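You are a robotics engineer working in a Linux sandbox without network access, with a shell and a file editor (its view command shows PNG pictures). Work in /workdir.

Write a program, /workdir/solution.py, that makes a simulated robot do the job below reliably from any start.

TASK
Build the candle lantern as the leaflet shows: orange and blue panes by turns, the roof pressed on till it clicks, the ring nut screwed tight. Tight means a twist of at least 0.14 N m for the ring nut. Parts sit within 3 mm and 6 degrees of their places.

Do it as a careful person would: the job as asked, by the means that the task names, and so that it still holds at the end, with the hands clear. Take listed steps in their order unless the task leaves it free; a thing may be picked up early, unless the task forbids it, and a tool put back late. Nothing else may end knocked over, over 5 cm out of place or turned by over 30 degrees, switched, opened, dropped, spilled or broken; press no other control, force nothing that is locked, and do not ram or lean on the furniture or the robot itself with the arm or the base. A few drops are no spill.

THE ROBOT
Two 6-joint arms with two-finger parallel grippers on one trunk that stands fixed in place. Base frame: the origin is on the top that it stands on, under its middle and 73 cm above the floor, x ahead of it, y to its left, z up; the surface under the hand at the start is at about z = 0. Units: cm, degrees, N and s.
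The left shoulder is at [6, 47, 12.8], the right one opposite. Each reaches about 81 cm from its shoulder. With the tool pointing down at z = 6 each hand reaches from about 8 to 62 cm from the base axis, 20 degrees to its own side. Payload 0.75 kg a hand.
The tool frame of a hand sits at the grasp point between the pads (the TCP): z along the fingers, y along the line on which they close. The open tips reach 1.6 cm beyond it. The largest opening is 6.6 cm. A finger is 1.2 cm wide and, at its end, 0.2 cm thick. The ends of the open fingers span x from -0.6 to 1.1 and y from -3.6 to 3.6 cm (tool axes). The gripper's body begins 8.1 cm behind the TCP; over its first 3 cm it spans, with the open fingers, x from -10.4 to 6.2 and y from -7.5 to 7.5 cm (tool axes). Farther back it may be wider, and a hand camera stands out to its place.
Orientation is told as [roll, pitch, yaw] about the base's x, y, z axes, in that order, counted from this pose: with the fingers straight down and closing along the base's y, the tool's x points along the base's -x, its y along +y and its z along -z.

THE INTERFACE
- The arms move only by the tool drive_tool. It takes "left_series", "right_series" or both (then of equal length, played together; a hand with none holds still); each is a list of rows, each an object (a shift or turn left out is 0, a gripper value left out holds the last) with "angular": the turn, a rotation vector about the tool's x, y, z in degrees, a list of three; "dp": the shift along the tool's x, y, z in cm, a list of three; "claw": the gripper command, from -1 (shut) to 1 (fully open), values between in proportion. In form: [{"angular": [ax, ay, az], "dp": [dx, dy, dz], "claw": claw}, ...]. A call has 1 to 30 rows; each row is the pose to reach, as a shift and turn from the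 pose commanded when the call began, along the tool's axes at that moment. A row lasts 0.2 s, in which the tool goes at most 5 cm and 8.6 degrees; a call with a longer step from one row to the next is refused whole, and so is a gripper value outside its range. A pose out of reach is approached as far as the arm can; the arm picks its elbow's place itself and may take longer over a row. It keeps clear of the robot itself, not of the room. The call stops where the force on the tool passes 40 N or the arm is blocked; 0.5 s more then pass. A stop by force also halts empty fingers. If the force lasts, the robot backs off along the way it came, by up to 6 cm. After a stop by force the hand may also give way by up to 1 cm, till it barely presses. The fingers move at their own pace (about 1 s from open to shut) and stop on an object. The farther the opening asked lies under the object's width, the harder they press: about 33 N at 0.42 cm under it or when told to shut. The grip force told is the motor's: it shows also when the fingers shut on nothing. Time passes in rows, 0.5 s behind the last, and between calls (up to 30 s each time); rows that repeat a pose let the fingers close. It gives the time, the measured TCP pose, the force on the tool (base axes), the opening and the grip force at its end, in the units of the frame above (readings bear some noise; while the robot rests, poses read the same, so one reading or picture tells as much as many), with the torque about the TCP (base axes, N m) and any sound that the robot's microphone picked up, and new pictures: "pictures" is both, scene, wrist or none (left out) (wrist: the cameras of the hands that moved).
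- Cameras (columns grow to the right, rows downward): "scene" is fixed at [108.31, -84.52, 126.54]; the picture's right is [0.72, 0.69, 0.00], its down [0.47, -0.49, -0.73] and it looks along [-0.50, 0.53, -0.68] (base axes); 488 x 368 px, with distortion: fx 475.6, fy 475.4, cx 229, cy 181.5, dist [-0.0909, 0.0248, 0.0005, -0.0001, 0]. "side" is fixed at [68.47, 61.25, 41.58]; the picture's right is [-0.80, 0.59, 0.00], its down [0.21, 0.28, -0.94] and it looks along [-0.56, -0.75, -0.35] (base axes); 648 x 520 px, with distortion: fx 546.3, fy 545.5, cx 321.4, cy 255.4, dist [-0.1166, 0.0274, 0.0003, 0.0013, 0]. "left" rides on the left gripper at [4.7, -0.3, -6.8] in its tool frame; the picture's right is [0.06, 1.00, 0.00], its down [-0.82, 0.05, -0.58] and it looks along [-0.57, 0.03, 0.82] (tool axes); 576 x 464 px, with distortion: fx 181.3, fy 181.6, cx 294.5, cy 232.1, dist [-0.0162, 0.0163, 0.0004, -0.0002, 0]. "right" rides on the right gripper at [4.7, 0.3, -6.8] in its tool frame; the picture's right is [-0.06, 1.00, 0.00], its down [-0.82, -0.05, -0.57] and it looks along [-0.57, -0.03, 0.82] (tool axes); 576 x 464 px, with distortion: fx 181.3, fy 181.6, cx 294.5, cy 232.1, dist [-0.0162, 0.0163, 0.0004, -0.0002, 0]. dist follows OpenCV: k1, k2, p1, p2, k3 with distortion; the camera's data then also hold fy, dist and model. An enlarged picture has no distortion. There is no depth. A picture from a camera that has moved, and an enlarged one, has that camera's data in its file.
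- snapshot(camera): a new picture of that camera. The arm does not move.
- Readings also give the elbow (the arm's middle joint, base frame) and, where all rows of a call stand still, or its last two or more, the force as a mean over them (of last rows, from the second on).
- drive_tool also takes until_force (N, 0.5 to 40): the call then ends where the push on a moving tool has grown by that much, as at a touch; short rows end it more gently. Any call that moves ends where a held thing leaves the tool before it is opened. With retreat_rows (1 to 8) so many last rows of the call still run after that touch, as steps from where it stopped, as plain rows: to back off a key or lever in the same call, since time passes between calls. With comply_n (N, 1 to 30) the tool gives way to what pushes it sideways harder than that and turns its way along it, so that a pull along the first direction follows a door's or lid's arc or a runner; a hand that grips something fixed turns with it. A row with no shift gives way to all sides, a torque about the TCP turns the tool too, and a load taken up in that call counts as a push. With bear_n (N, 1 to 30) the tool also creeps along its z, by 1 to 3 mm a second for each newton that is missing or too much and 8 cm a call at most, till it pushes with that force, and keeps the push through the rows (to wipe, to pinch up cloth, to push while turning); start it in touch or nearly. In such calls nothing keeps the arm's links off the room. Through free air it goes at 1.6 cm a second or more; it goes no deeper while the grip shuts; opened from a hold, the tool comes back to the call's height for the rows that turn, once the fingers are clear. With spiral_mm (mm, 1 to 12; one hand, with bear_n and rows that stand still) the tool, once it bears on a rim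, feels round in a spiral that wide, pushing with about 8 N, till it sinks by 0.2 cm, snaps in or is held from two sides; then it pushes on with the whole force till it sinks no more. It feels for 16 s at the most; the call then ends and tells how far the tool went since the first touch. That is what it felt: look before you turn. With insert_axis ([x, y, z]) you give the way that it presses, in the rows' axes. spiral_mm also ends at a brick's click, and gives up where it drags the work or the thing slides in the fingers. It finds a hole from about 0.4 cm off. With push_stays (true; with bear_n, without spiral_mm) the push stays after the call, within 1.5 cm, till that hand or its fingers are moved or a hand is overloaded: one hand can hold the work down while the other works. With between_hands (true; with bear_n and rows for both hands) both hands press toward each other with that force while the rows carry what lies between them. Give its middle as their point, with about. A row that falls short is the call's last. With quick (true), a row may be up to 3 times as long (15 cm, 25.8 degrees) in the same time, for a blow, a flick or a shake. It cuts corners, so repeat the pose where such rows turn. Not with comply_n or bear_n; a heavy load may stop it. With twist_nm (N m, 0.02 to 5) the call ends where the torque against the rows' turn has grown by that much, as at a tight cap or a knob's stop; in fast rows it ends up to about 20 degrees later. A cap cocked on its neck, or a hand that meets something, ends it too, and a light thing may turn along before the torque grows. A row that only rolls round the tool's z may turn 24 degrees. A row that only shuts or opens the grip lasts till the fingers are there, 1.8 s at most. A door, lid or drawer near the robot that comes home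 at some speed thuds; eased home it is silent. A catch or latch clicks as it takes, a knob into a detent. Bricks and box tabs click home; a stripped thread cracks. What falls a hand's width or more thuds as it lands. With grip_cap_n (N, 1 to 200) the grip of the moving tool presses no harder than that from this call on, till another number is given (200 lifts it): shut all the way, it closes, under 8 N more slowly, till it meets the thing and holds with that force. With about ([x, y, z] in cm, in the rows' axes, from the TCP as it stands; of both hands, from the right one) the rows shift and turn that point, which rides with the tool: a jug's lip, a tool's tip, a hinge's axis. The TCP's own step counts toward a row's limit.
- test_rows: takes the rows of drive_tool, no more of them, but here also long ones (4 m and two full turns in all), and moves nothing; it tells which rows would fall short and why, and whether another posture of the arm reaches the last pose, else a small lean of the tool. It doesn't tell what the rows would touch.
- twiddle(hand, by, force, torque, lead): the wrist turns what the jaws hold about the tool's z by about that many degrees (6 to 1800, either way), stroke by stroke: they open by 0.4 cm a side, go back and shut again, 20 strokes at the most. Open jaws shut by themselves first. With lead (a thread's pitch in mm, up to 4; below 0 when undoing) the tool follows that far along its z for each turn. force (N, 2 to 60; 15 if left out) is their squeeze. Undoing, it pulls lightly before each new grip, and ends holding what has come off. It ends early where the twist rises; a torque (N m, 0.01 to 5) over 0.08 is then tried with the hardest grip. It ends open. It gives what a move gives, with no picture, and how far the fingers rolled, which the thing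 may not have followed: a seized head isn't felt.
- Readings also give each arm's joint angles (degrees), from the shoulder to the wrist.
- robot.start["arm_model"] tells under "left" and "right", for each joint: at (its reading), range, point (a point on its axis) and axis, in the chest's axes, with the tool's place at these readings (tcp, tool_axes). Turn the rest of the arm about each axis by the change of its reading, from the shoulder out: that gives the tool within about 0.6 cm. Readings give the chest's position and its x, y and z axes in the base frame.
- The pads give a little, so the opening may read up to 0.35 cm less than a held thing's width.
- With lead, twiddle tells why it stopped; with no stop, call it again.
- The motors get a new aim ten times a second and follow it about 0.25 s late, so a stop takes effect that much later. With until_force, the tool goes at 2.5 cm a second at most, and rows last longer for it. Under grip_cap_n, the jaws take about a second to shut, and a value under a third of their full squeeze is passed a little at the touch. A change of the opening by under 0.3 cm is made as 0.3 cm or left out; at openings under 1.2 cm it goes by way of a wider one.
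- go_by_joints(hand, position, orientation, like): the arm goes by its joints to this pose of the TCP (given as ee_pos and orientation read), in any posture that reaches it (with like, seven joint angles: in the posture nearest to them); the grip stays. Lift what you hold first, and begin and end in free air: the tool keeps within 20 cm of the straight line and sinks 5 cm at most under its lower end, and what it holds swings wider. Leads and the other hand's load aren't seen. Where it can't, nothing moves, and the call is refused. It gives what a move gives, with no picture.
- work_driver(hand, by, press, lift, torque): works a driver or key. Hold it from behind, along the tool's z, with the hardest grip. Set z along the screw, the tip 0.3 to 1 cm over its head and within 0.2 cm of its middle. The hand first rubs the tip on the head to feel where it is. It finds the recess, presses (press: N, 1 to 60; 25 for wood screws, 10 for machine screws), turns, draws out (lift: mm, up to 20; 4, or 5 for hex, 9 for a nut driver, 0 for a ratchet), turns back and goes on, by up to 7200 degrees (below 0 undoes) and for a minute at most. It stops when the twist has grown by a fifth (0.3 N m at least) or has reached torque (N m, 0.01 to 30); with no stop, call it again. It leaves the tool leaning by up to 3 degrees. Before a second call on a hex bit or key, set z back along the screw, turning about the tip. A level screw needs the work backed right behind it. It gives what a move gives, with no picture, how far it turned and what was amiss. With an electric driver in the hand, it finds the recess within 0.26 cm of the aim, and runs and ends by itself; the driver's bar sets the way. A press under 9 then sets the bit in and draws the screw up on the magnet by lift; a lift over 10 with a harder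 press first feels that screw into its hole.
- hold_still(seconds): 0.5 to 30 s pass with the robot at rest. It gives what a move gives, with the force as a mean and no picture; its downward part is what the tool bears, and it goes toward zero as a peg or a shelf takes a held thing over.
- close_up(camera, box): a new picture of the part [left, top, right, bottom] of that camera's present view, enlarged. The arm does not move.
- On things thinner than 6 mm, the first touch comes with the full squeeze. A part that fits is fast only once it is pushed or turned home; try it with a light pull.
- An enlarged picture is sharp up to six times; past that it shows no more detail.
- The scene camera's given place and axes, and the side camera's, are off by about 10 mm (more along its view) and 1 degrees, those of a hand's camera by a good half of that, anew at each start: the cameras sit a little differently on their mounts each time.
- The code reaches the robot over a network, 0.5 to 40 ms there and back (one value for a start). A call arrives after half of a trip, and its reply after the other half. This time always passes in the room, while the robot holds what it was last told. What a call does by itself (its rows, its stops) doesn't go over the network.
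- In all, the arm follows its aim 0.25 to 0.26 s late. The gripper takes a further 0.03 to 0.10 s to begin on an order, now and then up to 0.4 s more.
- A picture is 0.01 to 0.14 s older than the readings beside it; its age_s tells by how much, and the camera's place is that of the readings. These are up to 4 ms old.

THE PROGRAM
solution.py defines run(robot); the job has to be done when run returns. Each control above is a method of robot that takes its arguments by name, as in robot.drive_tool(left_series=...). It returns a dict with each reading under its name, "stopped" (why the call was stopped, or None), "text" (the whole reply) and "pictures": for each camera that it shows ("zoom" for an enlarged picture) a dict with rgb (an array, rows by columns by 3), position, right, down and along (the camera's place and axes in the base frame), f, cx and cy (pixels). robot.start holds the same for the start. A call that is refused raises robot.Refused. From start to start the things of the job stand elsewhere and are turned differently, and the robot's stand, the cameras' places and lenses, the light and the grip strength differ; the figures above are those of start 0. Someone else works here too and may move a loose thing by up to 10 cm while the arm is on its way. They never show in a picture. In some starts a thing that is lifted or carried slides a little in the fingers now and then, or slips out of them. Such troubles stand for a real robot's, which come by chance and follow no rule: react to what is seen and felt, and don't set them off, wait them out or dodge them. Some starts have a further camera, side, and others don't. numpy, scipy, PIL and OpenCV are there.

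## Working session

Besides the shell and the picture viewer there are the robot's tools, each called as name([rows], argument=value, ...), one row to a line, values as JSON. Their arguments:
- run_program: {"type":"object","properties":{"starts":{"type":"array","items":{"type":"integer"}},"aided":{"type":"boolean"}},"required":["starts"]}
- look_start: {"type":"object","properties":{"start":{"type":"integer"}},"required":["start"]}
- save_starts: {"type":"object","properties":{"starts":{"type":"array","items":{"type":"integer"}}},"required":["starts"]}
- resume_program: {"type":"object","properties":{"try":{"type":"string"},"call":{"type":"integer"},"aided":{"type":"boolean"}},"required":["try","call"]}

Start 0 reads:
clock: 0.0
left_ee_pos: [34.49, 8.09, 22.44]
left_orientation: [0.6, 0.3, 0.0]
left_wrist_force: [0.4, -1.1, 0.0]
left_torque: [0.01, -0.01, -0.01]
left_grip_width: 6.6
left_gripper_force: 0.1
left_joint angles: [53.8, 27.1, 0.0, 52.1, -0.1, 101.4, 53.8]
left_elbow: [17.2, 31.7, 36.8]
right_ee_pos: [30.16, -18.55, 25.5]
right_orientation: [-0.5, 0.3, 0.0]
right_wrist_force: [0.6, 0.4, -0.3]
right_torque: [0.0, -0.01, -0.03]
right_grip_width: 6.6
right_gripper_force: 0.1
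right_joint angles: [49.7, 3.4, 0.0, 80.7, -0.1, 96.5, 49.6]
right_elbow: [10.98, -41.09, 42.41]
chest position: [0.0, 0.01, 12.79]
chest axes: [[1.0, -0.0004, 0.0], [0.0004, 1.0, 0.0], [0.0, 0.0, 1.0]]
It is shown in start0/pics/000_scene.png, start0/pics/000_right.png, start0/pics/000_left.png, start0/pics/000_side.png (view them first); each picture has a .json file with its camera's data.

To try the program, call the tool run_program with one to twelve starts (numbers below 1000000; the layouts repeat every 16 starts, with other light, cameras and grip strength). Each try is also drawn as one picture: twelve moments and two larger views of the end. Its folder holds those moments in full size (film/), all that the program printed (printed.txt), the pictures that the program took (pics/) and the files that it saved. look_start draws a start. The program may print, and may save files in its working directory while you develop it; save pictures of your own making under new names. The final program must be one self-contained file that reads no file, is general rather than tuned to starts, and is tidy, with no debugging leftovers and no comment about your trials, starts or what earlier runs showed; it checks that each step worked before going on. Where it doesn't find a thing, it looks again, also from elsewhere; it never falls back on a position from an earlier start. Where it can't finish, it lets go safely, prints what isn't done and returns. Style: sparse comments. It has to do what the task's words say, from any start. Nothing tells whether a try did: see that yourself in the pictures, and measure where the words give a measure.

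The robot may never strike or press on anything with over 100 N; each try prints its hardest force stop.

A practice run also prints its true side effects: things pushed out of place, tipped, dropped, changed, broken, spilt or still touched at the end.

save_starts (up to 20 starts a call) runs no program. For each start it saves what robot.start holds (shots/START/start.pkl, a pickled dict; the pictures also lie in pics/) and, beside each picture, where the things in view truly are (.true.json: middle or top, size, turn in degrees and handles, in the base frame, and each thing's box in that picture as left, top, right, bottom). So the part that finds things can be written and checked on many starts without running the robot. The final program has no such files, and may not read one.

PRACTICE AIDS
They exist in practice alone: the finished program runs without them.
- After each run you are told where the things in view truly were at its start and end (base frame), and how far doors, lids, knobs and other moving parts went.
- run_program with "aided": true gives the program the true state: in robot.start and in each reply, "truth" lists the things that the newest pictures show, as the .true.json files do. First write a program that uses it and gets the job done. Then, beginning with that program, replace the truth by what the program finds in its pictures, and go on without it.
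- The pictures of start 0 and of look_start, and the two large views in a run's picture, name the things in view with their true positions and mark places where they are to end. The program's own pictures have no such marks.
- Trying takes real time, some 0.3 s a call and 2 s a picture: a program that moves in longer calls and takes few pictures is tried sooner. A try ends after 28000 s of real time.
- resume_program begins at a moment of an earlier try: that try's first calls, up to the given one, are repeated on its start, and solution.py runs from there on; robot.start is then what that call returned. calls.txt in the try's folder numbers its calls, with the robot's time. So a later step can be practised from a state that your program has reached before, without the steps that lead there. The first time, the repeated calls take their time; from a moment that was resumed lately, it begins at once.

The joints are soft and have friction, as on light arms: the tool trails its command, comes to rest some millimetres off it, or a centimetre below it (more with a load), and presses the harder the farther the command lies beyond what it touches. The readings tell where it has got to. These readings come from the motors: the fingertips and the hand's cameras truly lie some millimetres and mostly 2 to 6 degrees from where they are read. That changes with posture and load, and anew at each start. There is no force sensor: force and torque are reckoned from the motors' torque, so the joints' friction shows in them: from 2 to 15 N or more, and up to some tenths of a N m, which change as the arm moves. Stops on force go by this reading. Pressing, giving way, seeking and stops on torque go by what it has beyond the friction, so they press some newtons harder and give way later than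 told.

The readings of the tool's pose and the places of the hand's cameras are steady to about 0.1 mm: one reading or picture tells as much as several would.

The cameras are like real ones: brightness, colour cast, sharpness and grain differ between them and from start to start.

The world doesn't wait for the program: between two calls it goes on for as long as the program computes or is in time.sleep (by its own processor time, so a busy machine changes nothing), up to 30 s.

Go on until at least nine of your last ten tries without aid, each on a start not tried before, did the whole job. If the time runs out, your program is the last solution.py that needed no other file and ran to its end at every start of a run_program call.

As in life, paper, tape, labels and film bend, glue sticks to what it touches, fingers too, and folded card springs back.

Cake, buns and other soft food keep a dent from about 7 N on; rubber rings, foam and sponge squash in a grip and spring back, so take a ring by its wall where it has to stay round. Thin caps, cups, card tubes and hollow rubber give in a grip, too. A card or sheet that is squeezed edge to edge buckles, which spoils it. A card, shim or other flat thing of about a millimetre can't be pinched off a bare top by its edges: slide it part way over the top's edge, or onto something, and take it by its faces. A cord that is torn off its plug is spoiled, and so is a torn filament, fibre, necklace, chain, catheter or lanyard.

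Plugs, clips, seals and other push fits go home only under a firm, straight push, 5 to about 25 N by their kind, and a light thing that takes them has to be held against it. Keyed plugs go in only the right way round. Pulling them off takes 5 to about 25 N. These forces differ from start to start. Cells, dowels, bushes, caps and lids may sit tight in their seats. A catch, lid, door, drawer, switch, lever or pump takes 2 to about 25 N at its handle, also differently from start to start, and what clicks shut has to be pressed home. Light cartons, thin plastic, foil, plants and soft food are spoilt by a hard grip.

```bash
cd /workdir; ls -laR . | head -50; cat start0/pics/*.json; nproc; free -g; python3 -c "import cv2, scipy, numpy; print(cv2.__version__, scipy.__version__, numpy.__version__)"
```

```text
.:
total 16
drwxr-xr-x  4 agent agent 4096 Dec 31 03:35 .
drwxr-xr-x 22 root  root  4096 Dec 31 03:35 ..
drwxr-xr-x  2 agent agent 4096 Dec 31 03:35 pics
drwxr-xr-x  3 agent agent 4096 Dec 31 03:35 start0

./pics:
total 8
drwxr-xr-x 2 agent agent 4096 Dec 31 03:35 .
drwxr-xr-x 4 agent agent 4096 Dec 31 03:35 ..

./start0:
total 12
drwxr-xr-x 3 agent agent 4096 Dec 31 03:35 .
drwxr-xr-x 4 agent agent 4096 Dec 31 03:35 ..
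drwxr-xr-x 2 agent agent 4096 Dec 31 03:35 pics

./start0/pics:
total 1632
drwxr-xr-x 2 agent agent   4096 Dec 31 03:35 .
drwxr-xr-x 3 agent agent   4096 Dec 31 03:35 ..
-rw-r--r-- 1 agent agent    271 Jan  1  1970 000_left.json
-rw-r--r-- 1 agent agent 358724 Jan  1  1970 000_left.png
-rw-r--r-- 1 agent agent    277 Jan  1  1970 000_right.json
-rw-r--r-- 1 agent agent 407172 Jan  1  1970 000_right.png
-rw-r--r-- 1 agent agent    275 Jan  1  1970 000_scene.json
-rw-r--r-- 1 agent agent 336717 Jan  1  1970 000_scene.png
-rw-r--r-- 1 agent agent    273 Jan  1  1970 000_side.json
-rw-r--r-- 1 agent agent 536574 Jan  1  1970 000_side.png
{"position": [29.8, 7.64, 29.39], "right": [-0.0578, 0.9983, 0.0115], "down": [0.8201, 0.0409, 0.5708], "along": [0.5694, 0.0424, -0.821], "f": 181.3, "cx": 294.5, "cy": 232.1, "fy": 181.6, "dist": [-0.0162, 0.0163, 0.0004, -0.0002, 0], "model": "radial", "age_s": 0.029}{"position": [25.58, -18.26, 32.39], "right": [0.0611, 0.9981, -0.0085], "down": [0.8207, -0.0454, 0.5697], "along": [0.5681, -0.0418, -0.8219], "f": 181.3, "cx": 294.5, "cy": 232.1, "fy": 181.6, "dist": [-0.0162, 0.0163, 0.0004, -0.0002, 0], "model": "radial", "age_s": 0.028}{"position": [108.31, -84.52, 126.54], "right": [0.7221, 0.6918, 0.0], "down": [0.4733, -0.494, -0.7293], "along": [-0.5045, 0.5267, -0.6841], "f": 475.6, "cx": 229.0, "cy": 181.5, "fy": 475.4, "dist": [-0.0909, 0.0248, 0.0005, -0.0001, 0], "model": "radial", "age_s": 0.038}{"position": [68.47, 61.25, 41.58], "right": [-0.8038, 0.5949, 0.0], "down": [0.2077, 0.2807, -0.9371], "along": [-0.5574, -0.7532, -0.3492], "f": 546.3, "cx": 321.4, "cy": 255.4, "fy": 545.5, "dist": [-0.1166, 0.0274, 0.0003, 0.0013, 0], "model": "radial", "age_s": 0.056}2
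               total        used        free      shared  buff/cache   available
Mem:               3           0           3           0           0           3
Swap:              0           0           0
4.12.0 1.16.1 2.3.5
```

View /workdir/start0/pics/000_scene.png

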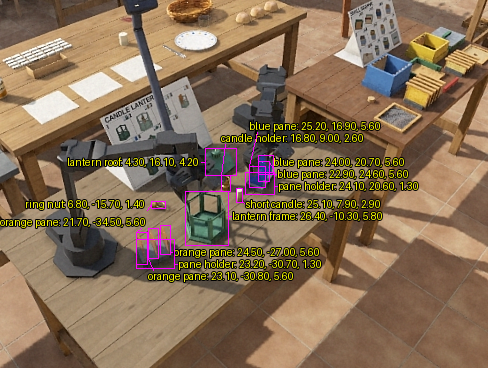

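View /workdir/start0/pics/000_right.png

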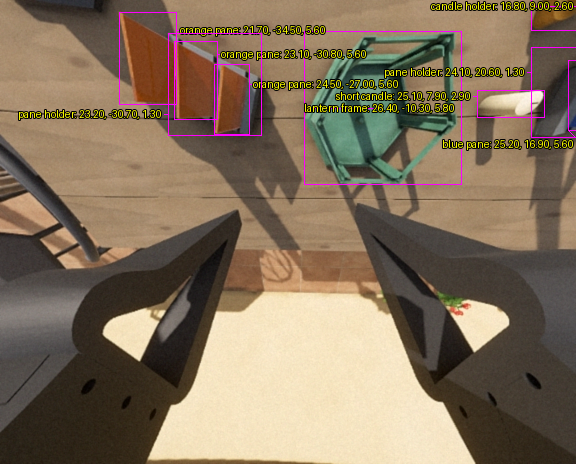

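View /workdir/start0/pics/000_left.png

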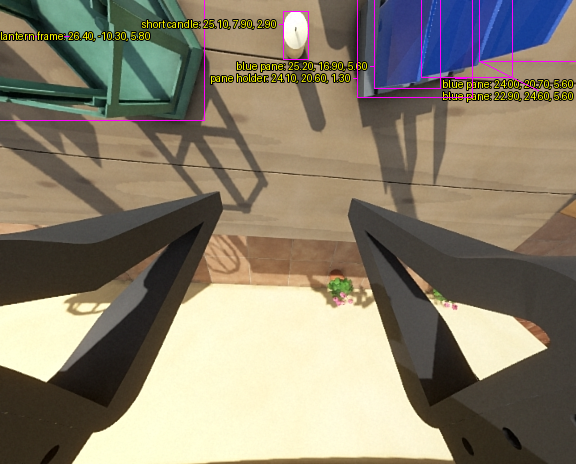

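View /workdir/start0/pics/000_side.png

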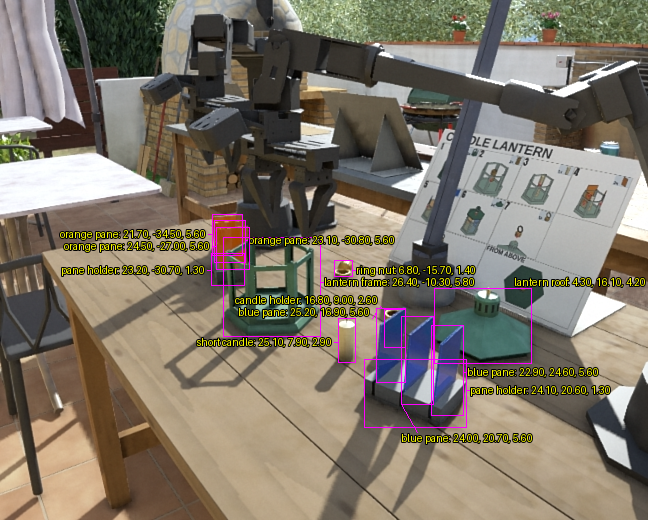

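save_starts(starts=[0,1,2,3,4,5,6,7,8,9,10,11,12,13,14,15])

```text
shots/0: start.pkl, pics/000_scene.true.json, pics/000_right.true.json, pics/000_left.true.json, pics/000_side.true.json
shots/1: start.pkl, pics/000_scene.true.json, pics/000_right.true.json, pics/000_left.true.json, pics/000_side.true.json
shots/2: start.pkl, pics/000_scene.true.json, pics/000_right.true.json, pics/000_left.true.json, pics/000_side.true.json
shots/3: start.pkl, pics/000_scene.true.json, pics/000_right.true.json, pics/000_left.true.json, pics/000_side.true.json
shots/4: start.pkl, pics/000_scene.true.json, pics/000_right.true.json, pics/000_left.true.json, pics/000_side.true.json
shots/5: start.pkl, pics/000_scene.true.json, pics/000_right.true.json, pics/000_left.true.json, pics/000_side.true.json
shots/6: start.pkl, pics/000_scene.true.json, pics/000_right.true.json, pics/000_left.true.json, pics/000_side.true.json
shots/7: start.pkl, pics/000_scene.true.json, pics/000_right.true.json, pics/000_left.true.json, pics/000_side.true.json
shots/8: start.pkl, pics/000_scene.true.json, pics/000_right.true.json, pics/000_left.true.json, pics/000_side.true.json
shots/9: start.pkl, pics/000_scene.true.json, pics/000_right.true.json, pics/000_left.true.json, pics/000_side.true.json
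shots/10: start.pkl, pics/000_scene.true.json, pics/000_right.true.json, pics/000_left.true.json, pics/000_side.true.json
shots/11: start.pkl, pics/000_scene.true.json, pics/000_right.true.json, pics/000_left.true.json, pics/000_side.true.json
shots/12: start.pkl, pics/000_scene.true.json, pics/000_right.true.json, pics/000_left.true.json, pics/000_side.true.json
shots/13: start.pkl, pics/000_scene.true.json, pics/000_right.true.json, pics/000_left.true.json, pics/000_side.true.json
shots/14: start.pkl, pics/000_scene.true.json, pics/000_right.true.json, pics/000_left.true.json, pics/000_side.true.json
shots/15: start.pkl, pics/000_scene.true.json, pics/000_right.true.json, pics/000_left.true.json, pics/000_side.true.json
```

```bash
cd /workdir; ls -R shots | head -40; cat shots/0/pics/*scene.true.json
```

```text
shots:
0
1
10
11
12
13
14
15
2
3
4
5
6
7
8
9

shots/0:
pics
start.pkl

shots/0/pics:
000_left.json
000_left.png
000_left.true.json
000_right.json
000_right.png
000_right.true.json
000_scene.json
000_scene.png
000_scene.true.json
000_side.json
000_side.png
000_side.true.json

shots/1:
pics
start.pkl

{"time_s": 0.0, "things": [{"name": "lantern frame", "centre": [26.4, -10.3, 5.8], "size": [16.0, 13.9, 11.5], "yaw": 89.0, "tilt": 0, "foot_top_z": [0.0, 11.5], "box": [185, 191, 228, 245]}, {"name": "candle holder", "centre": [16.8, 9.0, 2.6], "size": [3.2, 3.2, 5.2], "yaw": -146.0, "tilt": 0, "foot_top_z": [0.0, 5.2], "box": [221, 175, 230, 191]}, {"name": "short candle", "centre": [25.1, 7.9, 2.9], "size": [2.2, 2.2, 5.8], "yaw": 140.0, "tilt": 0, "foot_top_z": [0.0, 5.8], "box": [236, 188, 242, 202]}, {"name": "orange pane", "centre": [21.7, -34.5, 5.6], "size": [5.9, 0.3, 10.0], "yaw": 160.0, "tilt": 1, "foot_top_z": [0.6, 10.6], "box": [136, 232, 147, 264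]}, {"name": "orange pane", "centre": [23.1, -30.8, 5.6], "size": [5.9, 0.3, 10.0], "yaw": 160.0, "tilt": 1, "foot_top_z": [0.6, 10.6], "box": [148, 228, 158, 258]}, {"name": "orange pane", "centre": [24.5, -27.0, 5.6], "size": [5.9, 0.3, 10.0], "yaw": 160.0, "tilt": 1, "foot_top_z": [0.6, 10.6], "box": [160, 225, 170, 254]}, {"name": "blue pane", "centre": [25.2, 16.9, 5.6], "size": [5.9, 0.3, 10.0], "yaw": -164.0, "tilt": 1, "foot_top_z": [0.6, 10.6], "box": [249, 166, 265, 187]}, {"name": "blue pane", "centre": [24.0, 20.7, 5.6], "size": [5.9, 0.3, 10.0], "yaw": -164.0, "tilt": 1, "foot_top_z": [0.6, 10.6], "box": [258, 161, 269, 181]}, {"name": "blue pane", "centre": [22.9, 24.6, 5.6], "size": [5.9, 0.3, 10.0], "yaw": -164.0, "tilt": 1, "foot_top_z": [0.6, 10.6], "box": [258, 155, 273, 174]}, {"name": "lantern roof", "centre": [4.3, 16.1, 4.2], "size": [16.3, 14.1, 8.4], "yaw": 95.0, "tilt": 0, "foot_top_z": [0.0, 8.4], "box": [205, 148, 236, 175]}, {"name": "ring nut", "centre": [6.8, -15.7, 1.4], "size": [3.5, 2.7, 4.9], "yaw": 129.0, "tilt": 90, "foot_top_z": [0.0, 2.7], "box": [151, 201, 165, 208]}, {"name": "pane holder", "centre": [24.1, 20.6, 1.3], "size": [10.8, 7.2, 2.6], "yaw": 106.0, "tilt": 0, "foot_top_z": [0.0, 2.6], "box": [245, 172, 274, 194]}, {"name": "pane holder", "centre": [23.2, -30.7, 1.3], "size": [10.8, 7.2, 2.6], "yaw": 70.0, "tilt": 0, "foot_top_z": [0.0, 2.6], "box": [136, 239, 174, 268]}]}
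```

```bash
cd /workdir; cat > /tmp/a.py <<'E'
import json,pickle,glob
for s in range(16):
    seen={}
    for f in sorted(glob.glob(f'shots/{s}/pics/*.true.json')):
        for t in json.load(open(f))['things']:
            seen[(t['name'],tuple(t['centre']))]=t
    d=pickle.load(open(f'shots/{s}/start.pkl','rb'))
    print('START',s,d['left_ee_pos'],d['right_ee_pos'],list(d['pictures']), d['chest position'])
    for k,t in sorted(seen.items()):
        print('   ',t['name'],t['centre'],t['size'],t['yaw'],t['tilt'],{k:v for k,v in t.items() if k not in('name','centre','size','yaw','tilt','box','foot_top_z')})
print({k:(v if k!='pictures' else {c:{a:b for a,b in p.items() if a!='rgb'} for c,p in v.items()}) for k,v in d.items()})
E
python3 /tmp/a.py
```

```text
START 0 [34.49, 8.09, 22.44] [30.16, -18.55, 25.5] ['scene', 'right', 'left', 'side'] [0.0, 0.01, 12.79]
    blue pane [22.9, 24.6, 5.6] [5.9, 0.3, 10.0] -164.0 1 {}
    blue pane [24.0, 20.7, 5.6] [5.9, 0.3, 10.0] -164.0 1 {}
    blue pane [25.2, 16.9, 5.6] [5.9, 0.3, 10.0] -164.0 1 {}
    candle holder [16.8, 9.0, 2.6] [3.2, 3.2, 5.2] -146.0 0 {}
    lantern frame [26.4, -10.3, 5.8] [16.0, 13.9, 11.5] 89.0 0 {}
    lantern roof [4.3, 16.1, 4.2] [16.3, 14.1, 8.4] 95.0 0 {}
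    orange pane [21.7, -34.5, 5.6] [5.9, 0.3, 10.0] 160.0 1 {}
    orange pane [23.1, -30.8, 5.6] [5.9, 0.3, 10.0] 160.0 1 {}
    orange pane [24.5, -27.0, 5.6] [5.9, 0.3, 10.0] 160.0 1 {}
    pane holder [23.2, -30.7, 1.3] [10.8, 7.2, 2.6] 70.0 0 {}
    pane holder [24.1, 20.6, 1.3] [10.8, 7.2, 2.6] 106.0 0 {}
    ring nut [6.8, -15.7, 1.4] [3.5, 2.7, 4.9] 129.0 90 {}
    short candle [25.1, 7.9, 2.9] [2.2, 2.2, 5.8] 140.0 0 {}
START 1 [34.64, 7.67, 25.47] [29.65, -19.42, 30.22] ['scene', 'right', 'left', 'side'] [-0.01, 0.01, 12.81]
    blue pane [21.9, 23.6, 5.6] [5.9, 0.3, 10.0] -143.0 1 {}
    blue pane [24.3, 20.4, 5.6] [5.9, 0.3, 10.0] -143.0 1 {}
    blue pane [26.7, 17.2, 5.6] [5.9, 0.3, 10.0] -143.0 1 {}
    candle holder [27.4, -18.7, 2.6] [3.2, 3.2, 5.2] -49.0 0 {}
    lantern frame [14.6, -5.1, 5.8] [16.0, 13.9, 11.5] 86.0 0 {}
    lantern roof [5.5, 16.9, 4.2] [16.3, 14.1, 8.4] 88.0 0 {}
    orange pane [20.9, -30.0, 5.6] [5.9, 0.3, 10.0] -166.0 1 {}
    orange pane [21.8, -33.8, 5.6] [5.9, 0.3, 10.0] -166.0 1 {}
    orange pane [22.8, -37.7, 5.6] [5.9, 0.3, 10.0] -166.0 1 {}
    pane holder [21.8, -33.7, 1.3] [10.8, 7.2, 2.6] 104.0 0 {}
    pane holder [24.4, 20.3, 1.3] [10.8, 7.2, 2.6] 127.0 0 {}
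    ring nut [17.7, -22.2, 1.4] [3.5, 2.7, 4.9] 171.0 90 {}
    short candle [25.5, -0.7, 2.9] [2.2, 2.2, 5.8] -159.0 0 {}
START 2 [30.06, 18.84, 29.95] [33.15, -12.52, 22.49] ['scene', 'right', 'left', 'side'] [-0.0, -0.01, 12.81]
    blue pane [23.4, 21.4, 5.6] [5.9, 0.3, 10.0] 154.0 1 {}
    blue pane [25.1, 25.0, 5.6] [5.9, 0.3, 10.0] 154.0 1 {}
    blue pane [26.9, 28.6, 5.6] [5.9, 0.3, 10.0] 154.0 1 {}
    candle holder [24.7, -26.3, 2.6] [3.2, 3.2, 5.2] -91.0 0 {}
    lantern frame [22.7, 0.2, 5.8] [16.0, 13.9, 11.5] 170.0 0 {}
    lantern roof [4.5, 23.8, 4.2] [16.3, 14.1, 8.4] -92.0 0 {}
    orange pane [15.3, -33.9, 5.6] [5.9, 0.3, 10.0] 177.0 1 {}
    orange pane [15.5, -29.9, 5.6] [5.9, 0.3, 10.0] 177.0 1 {}
    orange pane [15.7, -25.9, 5.6] [5.9, 0.3, 10.0] 177.0 1 {}
    pane holder [15.5, -29.8, 1.3] [10.8, 7.2, 2.6] 87.0 0 {}
    pane holder [25.1, 24.9, 1.3] [10.8, 7.2, 2.6] 64.0 0 {}
    ring nut [8.7, -18.4, 1.4] [3.5, 2.7, 4.9] -51.0 90 {}
    short candle [27.0, 14.2, 2.9] [2.2, 2.2, 5.8] 65.0 0 {}
START 3 [33.96, 10.19, 22.5] [29.69, -19.39, 28.8] ['scene', 'right', 'left', 'side'] [0.01, 0.02, 12.79]
    blue pane [22.9, 25.5, 5.6] [5.9, 0.3, 10.0] -167.0 1 {}
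    blue pane [23.8, 21.6, 5.6] [5.9, 0.3, 10.0] -167.0 1 {}
    blue pane [24.7, 17.7, 5.6] [5.9, 0.3, 10.0] -167.0 1 {}
    candle holder [9.4, -12.5, 2.6] [3.2, 3.2, 5.2] 0.0 0 {}
    lantern frame [23.5, -7.3, 5.8] [16.0, 13.9, 11.5] -1.0 0 {}
    lantern roof [4.5, 15.5, 4.2] [16.3, 14.1, 8.4] 179.0 0 {}
    orange pane [18.4, -39.7, 5.6] [5.9, 0.3, 10.0] 163.0 1 {}
    orange pane [19.6, -35.9, 5.6] [5.9, 0.3, 10.0] 163.0 1 {}
    orange pane [20.7, -32.1, 5.6] [5.9, 0.3, 10.0] 163.0 1 {}
    pane holder [19.6, -35.8, 1.3] [10.8, 7.2, 2.6] 73.0 0 {}
    pane holder [23.8, 21.5, 1.3] [10.8, 7.2, 2.6] 103.0 0 {}
    ring nut [15.4, -24.4, 1.4] [3.5, 2.7, 4.9] -23.0 90 {}
    short candle [31.2, 7.0, 2.9] [2.2, 2.2, 5.8] -57.0 0 {}
START 4 [38.97, 33.55, 22.62] [35.16, -4.32, 22.41] ['scene', 'right', 'left', 'side'] [0.0, 0.02, 12.79]
    blue pane [22.5, 24.1, 5.6] [5.9, 0.3, 10.0] 169.0 1 {}
    blue pane [23.2, 28.0, 5.6] [5.9, 0.3, 10.0] 169.0 1 {}
    blue pane [24.0, 32.0, 5.6] [5.9, 0.3, 10.0] 169.0 1 {}
    candle holder [6.4, -24.0, 2.6] [3.2, 3.2, 5.2] 57.0 0 {}
    lantern frame [17.8, -0.2, 5.8] [16.0, 13.9, 11.5] -94.0 0 {}
    lantern roof [-2.1, 17.7, 4.2] [16.3, 14.1, 8.4] 93.0 0 {}
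    orange pane [18.8, -27.6, 5.6] [5.9, 0.3, 10.0] 180.0 1 {}
    orange pane [18.8, -23.6, 5.6] [5.9, 0.3, 10.0] 180.0 1 {}
    orange pane [18.8, -19.6, 5.6] [5.9, 0.3, 10.0] 180.0 1 {}
    pane holder [18.8, -23.5, 1.3] [10.8, 7.2, 2.6] 90.0 0 {}
    pane holder [23.2, 27.9, 1.3] [10.8, 7.2, 2.6] 79.0 0 {}
    ring nut [4.2, -15.3, 1.4] [3.5, 2.7, 4.9] 96.0 90 {}
    short candle [25.5, 13.6, 2.9] [2.2, 2.2, 5.8] -166.0 0 {}
START 5 [35.22, 22.64, 22.53] [35.24, -3.2, 22.24] ['scene', 'right', 'left', 'side'] [-0.0, 0.0, 12.79]
    blue pane [26.1, 32.6, 5.6] [5.9, 0.3, 10.0] -170.0 1 {}
    blue pane [26.8, 28.7, 5.6] [5.9, 0.3, 10.0] -170.0 1 {}
    blue pane [27.5, 24.8, 5.6] [5.9, 0.3, 10.0] -170.0 1 {}
    candle holder [18.0, -10.3, 2.6] [3.2, 3.2, 5.2] 155.0 0 {}
    lantern frame [14.6, 4.9, 5.8] [16.0, 13.9, 11.5] 91.0 0 {}
    lantern roof [-1.0, 21.0, 4.2] [16.3, 14.1, 8.4] 90.0 0 {}
    orange pane [20.3, -24.0, 5.6] [5.9, 0.3, 10.0] -146.0 1 {}
    orange pane [22.5, -27.3, 5.6] [5.9, 0.3, 10.0] -146.0 1 {}
    orange pane [24.7, -30.6, 5.6] [5.9, 0.3, 10.0] -146.0 1 {}
    pane holder [22.4, -27.2, 1.3] [10.8, 7.2, 2.6] 124.0 0 {}
    pane holder [26.8, 28.6, 1.3] [10.8, 7.2, 2.6] 100.0 0 {}
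    ring nut [10.4, -8.1, 1.4] [3.5, 2.7, 4.9] 115.0 90 {}
    short candle [28.9, 5.9, 2.9] [2.2, 2.2, 5.8] 14.0 0 {}
START 6 [32.99, 12.94, 22.45] [31.96, -15.32, 22.6] ['scene', 'right', 'left', 'side'] [-0.01, -0.0, 12.8]
    blue pane [14.6, 17.3, 5.6] [5.9, 0.3, 10.0] 148.0 1 {}
    blue pane [16.7, 20.7, 5.6] [5.9, 0.3, 10.0] 148.0 1 {}
    blue pane [18.9, 24.1, 5.6] [5.9, 0.3, 10.0] 148.0 1 {}
    candle holder [-8.2, -17.4, 2.6] [3.2, 3.2, 5.2] -171.0 0 {}
    lantern frame [27.9, -11.5, 5.8] [16.0, 13.9, 11.5] 171.0 0 {}
    lantern roof [-3.0, 14.8, 4.2] [16.3, 14.1, 8.4] 92.0 0 {}
    orange pane [6.5, -29.6, 5.6] [5.9, 0.3, 10.0] 173.0 1 {}
    orange pane [7.0, -25.6, 5.6] [5.9, 0.3, 10.0] 173.0 1 {}
    orange pane [7.5, -21.6, 5.6] [5.9, 0.3, 10.0] 173.0 1 {}
    pane holder [7.0, -25.5, 1.3] [10.8, 7.2, 2.6] 83.0 0 {}
    pane holder [16.7, 20.6, 1.3] [10.8, 7.2, 2.6] 58.0 0 {}
    ring nut [14.2, 3.3, 1.4] [3.5, 2.7, 4.9] 147.0 90 {}
    short candle [24.7, 2.0, 2.9] [2.2, 2.2, 5.8] 125.0 0 {}
START 7 [35.96, 21.33, 22.51] [34.96, -5.82, 22.34] ['scene', 'right', 'left', 'side'] [-0.01, -0.02, 12.81]
    blue pane [15.7, 20.4, 5.6] [5.9, 0.3, 10.0] 147.0 1 {}
    blue pane [17.9, 23.8, 5.6] [5.9, 0.3, 10.0] 147.0 1 {}
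    blue pane [20.1, 27.1, 5.6] [5.9, 0.3, 10.0] 147.0 1 {}
    candle holder [13.8, -20.1, 2.6] [3.2, 3.2, 5.2] -16.0 0 {}
    lantern frame [19.0, 0.2, 5.8] [16.0, 13.9, 11.5] -83.0 0 {}
    lantern roof [-1.3, 25.5, 4.2] [16.3, 14.1, 8.4] 92.0 0 {}
    orange pane [25.7, -16.3, 5.6] [5.9, 0.3, 10.0] -170.0 1 {}
    orange pane [26.4, -20.2, 5.6] [5.9, 0.3, 10.0] -170.0 1 {}
    orange pane [27.1, -24.2, 5.6] [5.9, 0.3, 10.0] -170.0 1 {}
    pane holder [17.8, 23.7, 1.3] [10.8, 7.2, 2.6] 57.0 0 {}
    pane holder [26.4, -20.1, 1.3] [10.8, 7.2, 2.6] 100.0 0 {}
    ring nut [5.6, -11.2, 1.4] [3.5, 2.7, 4.9] 26.0 90 {}
    short candle [31.1, 1.8, 2.9] [2.2, 2.2, 5.8] -155.0 0 {}
START 8 [26.87, 23.15, 32.4] [35.14, -4.7, 22.33] ['scene', 'right', 'left', 'side'] [0.01, -0.01, 12.79]
    blue pane [20.7, 28.9, 5.6] [5.9, 0.3, 10.0] -174.0 1 {}
    blue pane [21.1, 24.9, 5.6] [5.9, 0.3, 10.0] -174.0 1 {}
    blue pane [21.5, 20.9, 5.6] [5.9, 0.3, 10.0] -174.0 1 {}
    candle holder [5.3, -23.9, 2.6] [3.2, 3.2, 5.2] 36.0 0 {}
    lantern frame [26.3, 1.5, 5.8] [16.0, 13.9, 11.5] -46.0 0 {}
    lantern roof [-4.1, 26.8, 4.2] [16.3, 14.1, 8.4] -5.0 0 {}
    orange pane [19.3, -22.5, 5.6] [5.9, 0.3, 10.0] -171.0 1 {}
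    orange pane [20.0, -26.4, 5.6] [5.9, 0.3, 10.0] -171.0 1 {}
    orange pane [20.6, -30.4, 5.6] [5.9, 0.3, 10.0] -171.0 1 {}
    pane holder [19.9, -26.3, 1.3] [10.8, 7.2, 2.6] 99.0 0 {}
    pane holder [21.1, 24.7, 1.3] [10.8, 7.2, 2.6] 96.0 0 {}
    ring nut [10.2, 2.2, 1.4] [3.5, 2.7, 4.9] -143.0 90 {}
    short candle [13.4, 23.1, 2.9] [2.2, 2.2, 5.8] -123.0 0 {}
START 9 [33.9, 10.32, 22.46] [32.05, -14.97, 25.44] ['scene', 'right', 'left', 'side'] [0.01, 0.01, 12.8]
    blue pane [13.7, 23.6, 5.6] [5.9, 0.3, 10.0] -161.0 1 {}
    blue pane [15.0, 19.8, 5.6] [5.9, 0.3, 10.0] -161.0 1 {}
    blue pane [16.4, 16.1, 5.6] [5.9, 0.3, 10.0] -161.0 1 {}
    candle holder [-4.6, -17.8, 2.6] [3.2, 3.2, 5.2] -134.0 0 {}
    lantern frame [27.5, -6.3, 5.8] [16.0, 13.9, 11.5] 75.0 0 {}
    lantern roof [-0.3, 15.1, 4.2] [16.3, 14.1, 8.4] 85.0 0 {}
    orange pane [20.0, -21.6, 5.6] [5.9, 0.3, 10.0] -155.0 1 {}
    orange pane [21.7, -25.3, 5.6] [5.9, 0.3, 10.0] -155.0 1 {}
    orange pane [23.4, -28.9, 5.6] [5.9, 0.3, 10.0] -155.0 1 {}
    pane holder [15.1, 19.7, 1.3] [10.8, 7.2, 2.6] 109.0 0 {}
    pane holder [21.7, -25.2, 1.3] [10.8, 7.2, 2.6] 115.0 0 {}
    ring nut [2.0, -17.2, 1.4] [3.5, 2.7, 4.9] -104.0 90 {}
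    short candle [31.2, 9.2, 2.9] [2.2, 2.2, 5.8] -54.0 0 {}
START 10 [31.4, 16.54, 26.36] [34.36, -8.61, 22.39] ['scene', 'right', 'left', 'side'] [0.01, 0.0, 12.79]
    blue pane [20.1, 27.1, 5.6] [5.9, 0.3, 10.0] -157.0 1 {}
    blue pane [21.7, 23.4, 5.6] [5.9, 0.3, 10.0] -157.0 1 {}
    blue pane [23.3, 19.8, 5.6] [5.9, 0.3, 10.0] -157.0 1 {}
    candle holder [-1.0, -27.0, 2.6] [3.2, 3.2, 5.2] -162.0 0 {}
    lantern frame [15.8, -3.4, 5.8] [16.0, 13.9, 11.5] 98.0 0 {}
    lantern roof [4.5, 18.2, 4.2] [16.3, 14.1, 8.4] 89.0 0 {}
    orange pane [26.0, -25.7, 5.6] [5.9, 0.3, 10.0] -180.0 1 {}
    orange pane [26.0, -21.7, 5.6] [5.9, 0.3, 10.0] -180.0 1 {}
    orange pane [26.0, -17.7, 5.6] [5.9, 0.3, 10.0] -180.0 1 {}
    pane holder [21.7, 23.3, 1.3] [10.8, 7.2, 2.6] 113.0 0 {}
    pane holder [26.0, -21.6, 1.3] [10.8, 7.2, 2.6] 90.0 0 {}
    ring nut [10.3, -18.8, 1.4] [3.5, 2.7, 4.9] -89.0 90 {}
    short candle [23.5, 9.3, 2.9] [2.2, 2.2, 5.8] 22.0 0 {}
START 11 [33.88, 24.57, 22.62] [33.77, -10.63, 22.44] ['scene', 'right', 'left', 'side'] [0.02, -0.0, 12.81]
    blue pane [15.9, 25.2, 5.6] [5.9, 0.3, 10.0] 165.0 1 {}
    blue pane [16.9, 29.1, 5.6] [5.9, 0.3, 10.0] 165.0 1 {}
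    blue pane [17.9, 32.9, 5.6] [5.9, 0.3, 10.0] 165.0 1 {}
    candle holder [4.6, -27.5, 2.6] [3.2, 3.2, 5.2] -85.0 0 {}
    lantern frame [23.1, -1.7, 5.8] [16.0, 13.9, 11.5] -147.0 0 {}
    lantern roof [0.2, 18.5, 4.2] [16.3, 14.1, 8.4] 86.0 0 {}
    orange pane [13.7, -27.2, 5.6] [5.9, 0.3, 10.0] -148.0 1 {}
    orange pane [15.8, -30.6, 5.6] [5.9, 0.3, 10.0] -148.0 1 {}
    orange pane [18.0, -34.0, 5.6] [5.9, 0.3, 10.0] -148.0 1 {}
    pane holder [15.8, -30.5, 1.3] [10.8, 7.2, 2.6] 122.0 0 {}
    pane holder [16.8, 28.9, 1.3] [10.8, 7.2, 2.6] 75.0 0 {}
    ring nut [8.9, -18.4, 1.4] [3.5, 2.7, 4.9] 6.0 90 {}
    short candle [16.6, 16.1, 2.9] [2.2, 2.2, 5.8] 80.0 0 {}
START 12 [33.04, 25.71, 22.62] [34.96, -5.75, 22.36] ['scene', 'right', 'left', 'side'] [0.0, 0.02, 12.81]
    blue pane [25.7, 32.5, 5.6] [5.9, 0.3, 10.0] 167.0 1 {}
    blue pane [26.6, 36.4, 5.6] [5.9, 0.3, 10.0] 167.0 1 {}
    blue pane [27.5, 40.3, 5.6] [5.9, 0.3, 10.0] 167.0 1 {}
    candle holder [15.8, -36.3, 2.6] [3.2, 3.2, 5.2] -108.0 0 {}
    lantern frame [21.9, -4.8, 5.8] [16.0, 13.9, 11.5] 171.0 0 {}
    lantern roof [4.7, 26.4, 4.2] [16.3, 14.1, 8.4] 96.0 0 {}
    orange pane [13.2, -18.8, 5.6] [5.9, 0.3, 10.0] -170.0 1 {}
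    orange pane [13.9, -22.8, 5.6] [5.9, 0.3, 10.0] -170.0 1 {}
    orange pane [14.6, -26.7, 5.6] [5.9, 0.3, 10.0] -170.0 1 {}
    pane holder [13.9, -22.6, 1.3] [10.8, 7.2, 2.6] 100.0 0 {}
    pane holder [26.6, 36.3, 1.3] [10.8, 7.2, 2.6] 77.0 0 {}
    ring nut [8.5, -5.4, 1.4] [3.5, 2.7, 4.9] -33.0 90 {}
    short candle [14.0, 9.5, 2.9] [2.2, 2.2, 5.8] -46.0 0 {}
START 13 [29.71, 19.35, 29.06] [28.12, -6.87, 27.3] ['scene', 'right', 'left', 'side'] [-0.01, -0.01, 12.81]
    blue pane [20.7, 25.7, 5.6] [5.9, 0.3, 10.0] 164.0 1 {}
    blue pane [21.8, 29.6, 5.6] [5.9, 0.3, 10.0] 164.0 1 {}
    blue pane [22.9, 33.4, 5.6] [5.9, 0.3, 10.0] 164.0 1 {}
    candle holder [2.3, -25.6, 2.6] [3.2, 3.2, 5.2] -122.0 0 {}
    lantern frame [18.8, -0.7, 5.8] [16.0, 13.9, 11.5] -67.0 0 {}
    lantern roof [1.3, 21.9, 4.2] [16.3, 14.1, 8.4] 89.0 0 {}
    orange pane [20.5, -23.5, 5.6] [5.9, 0.3, 10.0] -151.0 1 {}
    orange pane [22.4, -27.0, 5.6] [5.9, 0.3, 10.0] -151.0 1 {}
    orange pane [24.3, -30.5, 5.6] [5.9, 0.3, 10.0] -151.0 1 {}
    pane holder [21.8, 29.5, 1.3] [10.8, 7.2, 2.6] 74.0 0 {}
    pane holder [22.4, -26.9, 1.3] [10.8, 7.2, 2.6] 119.0 0 {}
    ring nut [4.7, -9.7, 1.4] [3.5, 2.7, 4.9] -142.0 90 {}
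    short candle [4.8, 9.6, 2.9] [2.2, 2.2, 5.8] 90.0 0 {}
START 14 [34.12, 9.58, 22.44] [34.96, -23.05, 22.61] ['scene', 'right', 'left', 'side'] [-0.02, 0.0, 12.8]
    blue pane [30.1, 13.3, 5.6] [5.9, 0.3, 10.0] 166.0 1 {}
    blue pane [31.1, 17.2, 5.6] [5.9, 0.3, 10.0] 166.0 1 {}
    blue pane [32.0, 21.1, 5.6] [5.9, 0.3, 10.0] 166.0 1 {}
    candle holder [4.6, -25.5, 2.6] [3.2, 3.2, 5.2] 123.0 0 {}
    lantern frame [16.9, -7.6, 5.8] [16.0, 13.9, 11.5] -88.0 0 {}
    lantern roof [4.3, 15.9, 4.2] [16.3, 14.1, 8.4] 79.0 0 {}
    orange pane [22.5, -33.3, 5.6] [5.9, 0.3, 10.0] -163.0 1 {}
    orange pane [23.7, -37.1, 5.6] [5.9, 0.3, 10.0] -163.0 1 {}
    orange pane [24.9, -40.9, 5.6] [5.9, 0.3, 10.0] -163.0 1 {}
    pane holder [23.6, -37.0, 1.3] [10.8, 7.2, 2.6] 107.0 0 {}
    pane holder [31.0, 17.1, 1.3] [10.8, 7.2, 2.6] 76.0 0 {}
    ring nut [5.5, -16.1, 1.4] [3.5, 2.7, 4.9] -5.0 90 {}
    short candle [32.8, 0.7, 2.9] [2.2, 2.2, 5.8] -116.0 0 {}
START 15 [34.24, 24.06, 22.68] [35.12, -4.86, 22.42] ['scene', 'right', 'left', 'side'] [0.01, -0.03, 12.8]
    blue pane [21.1, 27.5, 5.6] [5.9, 0.3, 10.0] 167.0 1 {}
    blue pane [22.0, 31.4, 5.6] [5.9, 0.3, 10.0] 167.0 1 {}
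    blue pane [22.9, 35.3, 5.6] [5.9, 0.3, 10.0] 167.0 1 {}
    candle holder [27.3, -29.8, 2.6] [3.2, 3.2, 5.2] -81.0 0 {}
    lantern frame [27.0, -6.3, 5.8] [16.0, 13.9, 11.5] -55.0 0 {}
    lantern roof [-1.2, 21.7, 4.2] [16.3, 14.1, 8.4] 89.0 0 {}
    orange pane [7.1, -25.8, 5.6] [5.9, 0.3, 10.0] -161.0 1 {}
    orange pane [8.4, -29.6, 5.6] [5.9, 0.3, 10.0] -161.0 1 {}
    orange pane [9.7, -33.4, 5.6] [5.9, 0.3, 10.0] -161.0 1 {}
    pane holder [8.3, -29.5, 1.3] [10.8, 7.2, 2.6] 109.0 0 {}
    pane holder [22.0, 31.2, 1.3] [10.8, 7.2, 2.6] 77.0 0 {}
    ring nut [2.3, -9.7, 1.4] [3.5, 2.7, 4.9] -121.0 90 {}
    short candle [19.0, 14.5, 2.9] [2.2, 2.2, 5.8] 107.0 0 {}
{'stopped': None, 'text': 'clock: 0.0\nleft_ee_pos: [34.24, 24.06, 22.68]\nleft_orientation: [0.4, 0.3, -0.1]\nleft_wrist_force: [-0.1, -0.4, -0.1]\nleft_torque: [0.01, -0.01, -0.01]\nleft_grip_width: 6.59\nleft_gripper_force: 0.1\nleft_joint angles: [39.1, 1.1, 0.0, 88.9, -0.1, 90.4, 39.0]\nleft_elbow: [11.09, 42.9, 42.69]\nright_ee_pos: [35.12, -4.86, 22.42]\nright_orientation: [-0.6, 0.4, 0.1]\nright_wrist_force: [0.1, 0.7, -0.2]\nright_torque: [-0.02, 0.01, 0.01]\nright_grip_width: 6.59\nright_gripper_force: 0.0\nright_joint angles: [55.4, 37.6, 0.0, 34.0, 0.0, 109.2, 55.3]\nright_elbow: [19.09, -28.1, 32.9]\nchest position: [0.01, -0.03, 12.8]\nchest axes: [[1.0, -0.0004, 0.0], [0.0004, 1.0, 0.0], [0.0, 0.0, 1.0]]', 'clock': 0.0, 'left_ee_pos': [34.24, 24.06, 22.68], 'left_orientation': [0.4, 0.3, -0.1], 'left_wrist_force': [-0.1, -0.4, -0.1], 'left_torque': [0.01, -0.01, -0.01], 'left_grip_width': 6.59, 'left_gripper_force': 0.1, 'left_joint angles': [39.1, 1.1, 0.0, 88.9, -0.1, 90.4, 39.0], 'left_elbow': [11.09, 42.9, 42.69], 'right_ee_pos': [35.12, -4.86, 22.42], 'right_orientation': [-0.6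, 0.4, 0.1], 'right_wrist_force': [0.1, 0.7, -0.2], 'right_torque': [-0.02, 0.01, 0.01], 'right_grip_width': 6.59, 'right_gripper_force': 0.0, 'right_joint angles': [55.4, 37.6, 0.0, 34.0, 0.0, 109.2, 55.3], 'right_elbow': [19.09, -28.1, 32.9], 'chest position': [0.01, -0.03, 12.8], 'chest axes': [[1.0, -0.0004, 0.0], [0.0004, 1.0, 0.0], [0.0, 0.0, 1.0]], 'pictures': {'scene': {'position': array([ 59.6 ,  69.15, 113.96]), 'right': array([-0.8778,  0.479 ,  0.    ]), 'down': array([ 0.385 ,  0.7056, -0.5949]), 'along': array([-0.2849, -0.5222, -0.8038]), 'f': 475.6, 'cx': 229.0, 'cy': 181.5, 'fy': 475.4, 'dist': array([-0.0909,  0.0248,  0.0005, -0.0001,  0.    ]), 'model': 'radial', 'age_s': 0.057}, 'right': {'position': array([30.52, -4.43, 29.34]), 'right': array([ 0.0586,  0.9982, -0.0105]), 'down': array([ 0.8205, -0.0421,  0.5701]), 'along': array([ 0.5686, -0.042 , -0.8215]), 'f': 181.3, 'cx': 294.5, 'cy': 232.1, 'fy': 181.6, 'dist': array([-0.0162,  0.0163,  0.0004, -0.0002,  0.    ]), 'model': 'radial', 'age_s': 0.016}, 'left': {'position': array([29.72, 23.74, 29.62]), 'right': array([-0.0587,  0.9983,  0.0078]), 'down': array([0.8195, 0.0438, 0.5713]), 'along': array([ 0.57  ,  0.0399, -0.8207]), 'f': 181.3, 'cx': 294.5, 'cy': 232.1, 'fy': 181.6, 'dist': array([-0.0162,  0.0163,  0.0004, -0.0002,  0.    ]), 'model': 'radial', 'age_s': 0.043}, 'side': {'position': array([74.46, 68.59, 35.89]), 'right': array([-0.7898,  0.6134,  0.    ]), 'down': array([ 0.1465,  0.1886, -0.9711]), 'along': array([-0.5956, -0.7669, -0.2388]), 'f': 590.3, 'cx': 321.4, 'cy': 255.4, 'fy': 589.4, 'dist': array([-0.1166,  0.0274,  0.0003,  0.0013,  0.    ]), 'model': 'radial', 'age_s': 0.077}}, 'arm_model': {'left': {'at': [39.1, 1.15, 0.0, 88.92, -0.07, 90.44, 39.01], 'range': [[-175.0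, 175.0], [-104.0, 70.0], [0.0, 0.0], [2.0, 178.0], [-175.0, 175.0], [-105.0, 126.0], [-175.0, 175.0]], 'point': [[6.0, 47.0, -4.8], [6.0, 47.0, 0.0], [6.0, 47.0, 0.0], [11.09, 42.87, 29.88], [26.61, 30.25, 29.86], [34.37, 23.95, 29.84], [34.3, 24.02, 19.37]], 'axis': [[0.0, 0.0, -1.0], [0.6307, 0.7761, 0.0], [0.0, 0.0, 0.0], [0.6307, 0.7761, 0.0], [-0.7761, 0.6307, 0.0012], [0.6307, 0.7761, 0.0013], [0.006, -0.0066, 1.0]], 'slides': [False, False, False, False, False, False, False], 'tcp': [34.25, 24.08, 9.87], 'tool_axes': [[-1.0, 0.0007, 0.0052], [0.0007, 1.0, 0.0066], [-0.0052, 0.0066, -1.0]]}, 'right': {'at': [55.39, 37.61, 0.0, 33.99, 0.01, 109.18, 55.26], 'range': [[-175.0, 175.0], [-104.0, 70.0], [0.0, 0.0], [2.0, 178.0], [-175.0, 175.0], [-105.0, 126.0], [-175.0, 175.0]], 'point': [[6.0, -47.0, -4.8], [6.0, -47.0, 0.0], [6.0, -47.0, 0.0], [19.08, -28.05, 20.14], [29.86, -12.43, 26.45], [35.25, -4.62, 29.61], [35.17, -4.74, 19.13]], 'axis': [[0.0, 0.0, 1.0], [-0.823, 0.568, 0.0], [0.0, 0.0, 0.0], [-0.823, 0.568, 0.0], [0.539, 0.7809, 0.3157], [-0.823, 0.568, 0.0001], [-0.0078, -0.0111, -0.9999]], 'slides': [False, False, False, False, False, False, False], 'tcp': [35.1, -4.84, 9.63], 'tool_axes': [[-1.0, -0.0015, 0.007], [-0.0016, 0.9999, -0.0111], [-0.007, -0.0111, -0.9999]]}}}
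```

```bash
cd /workdir; mkdir -p tmp; cat > /tmp/b.py <<'E'
import cv2,numpy as np
ims=[cv2.imread(f'shots/{s}/pics/000_scene.png') for s in range(16)]
print([i.shape for i in ims])
ims=[cv2.resize(i,(488,368)) for i in ims]
cv2.imwrite('tmp/scenes.png',np.vstack([np.hstack(ims[r*4:r*4+4]) for r in range(4)]))
E
python3 /tmp/b.py
```

```text
[(368, 488, 3), (368, 488, 3), (368, 488, 3), (368, 488, 3), (368, 488, 3), (368, 488, 3), (368, 488, 3), (368, 488, 3), (368, 488, 3), (368, 488, 3), (368, 488, 3), (368, 488, 3), (368, 488, 3), (368, 488, 3), (368, 488, 3), (368, 488, 3)]
```

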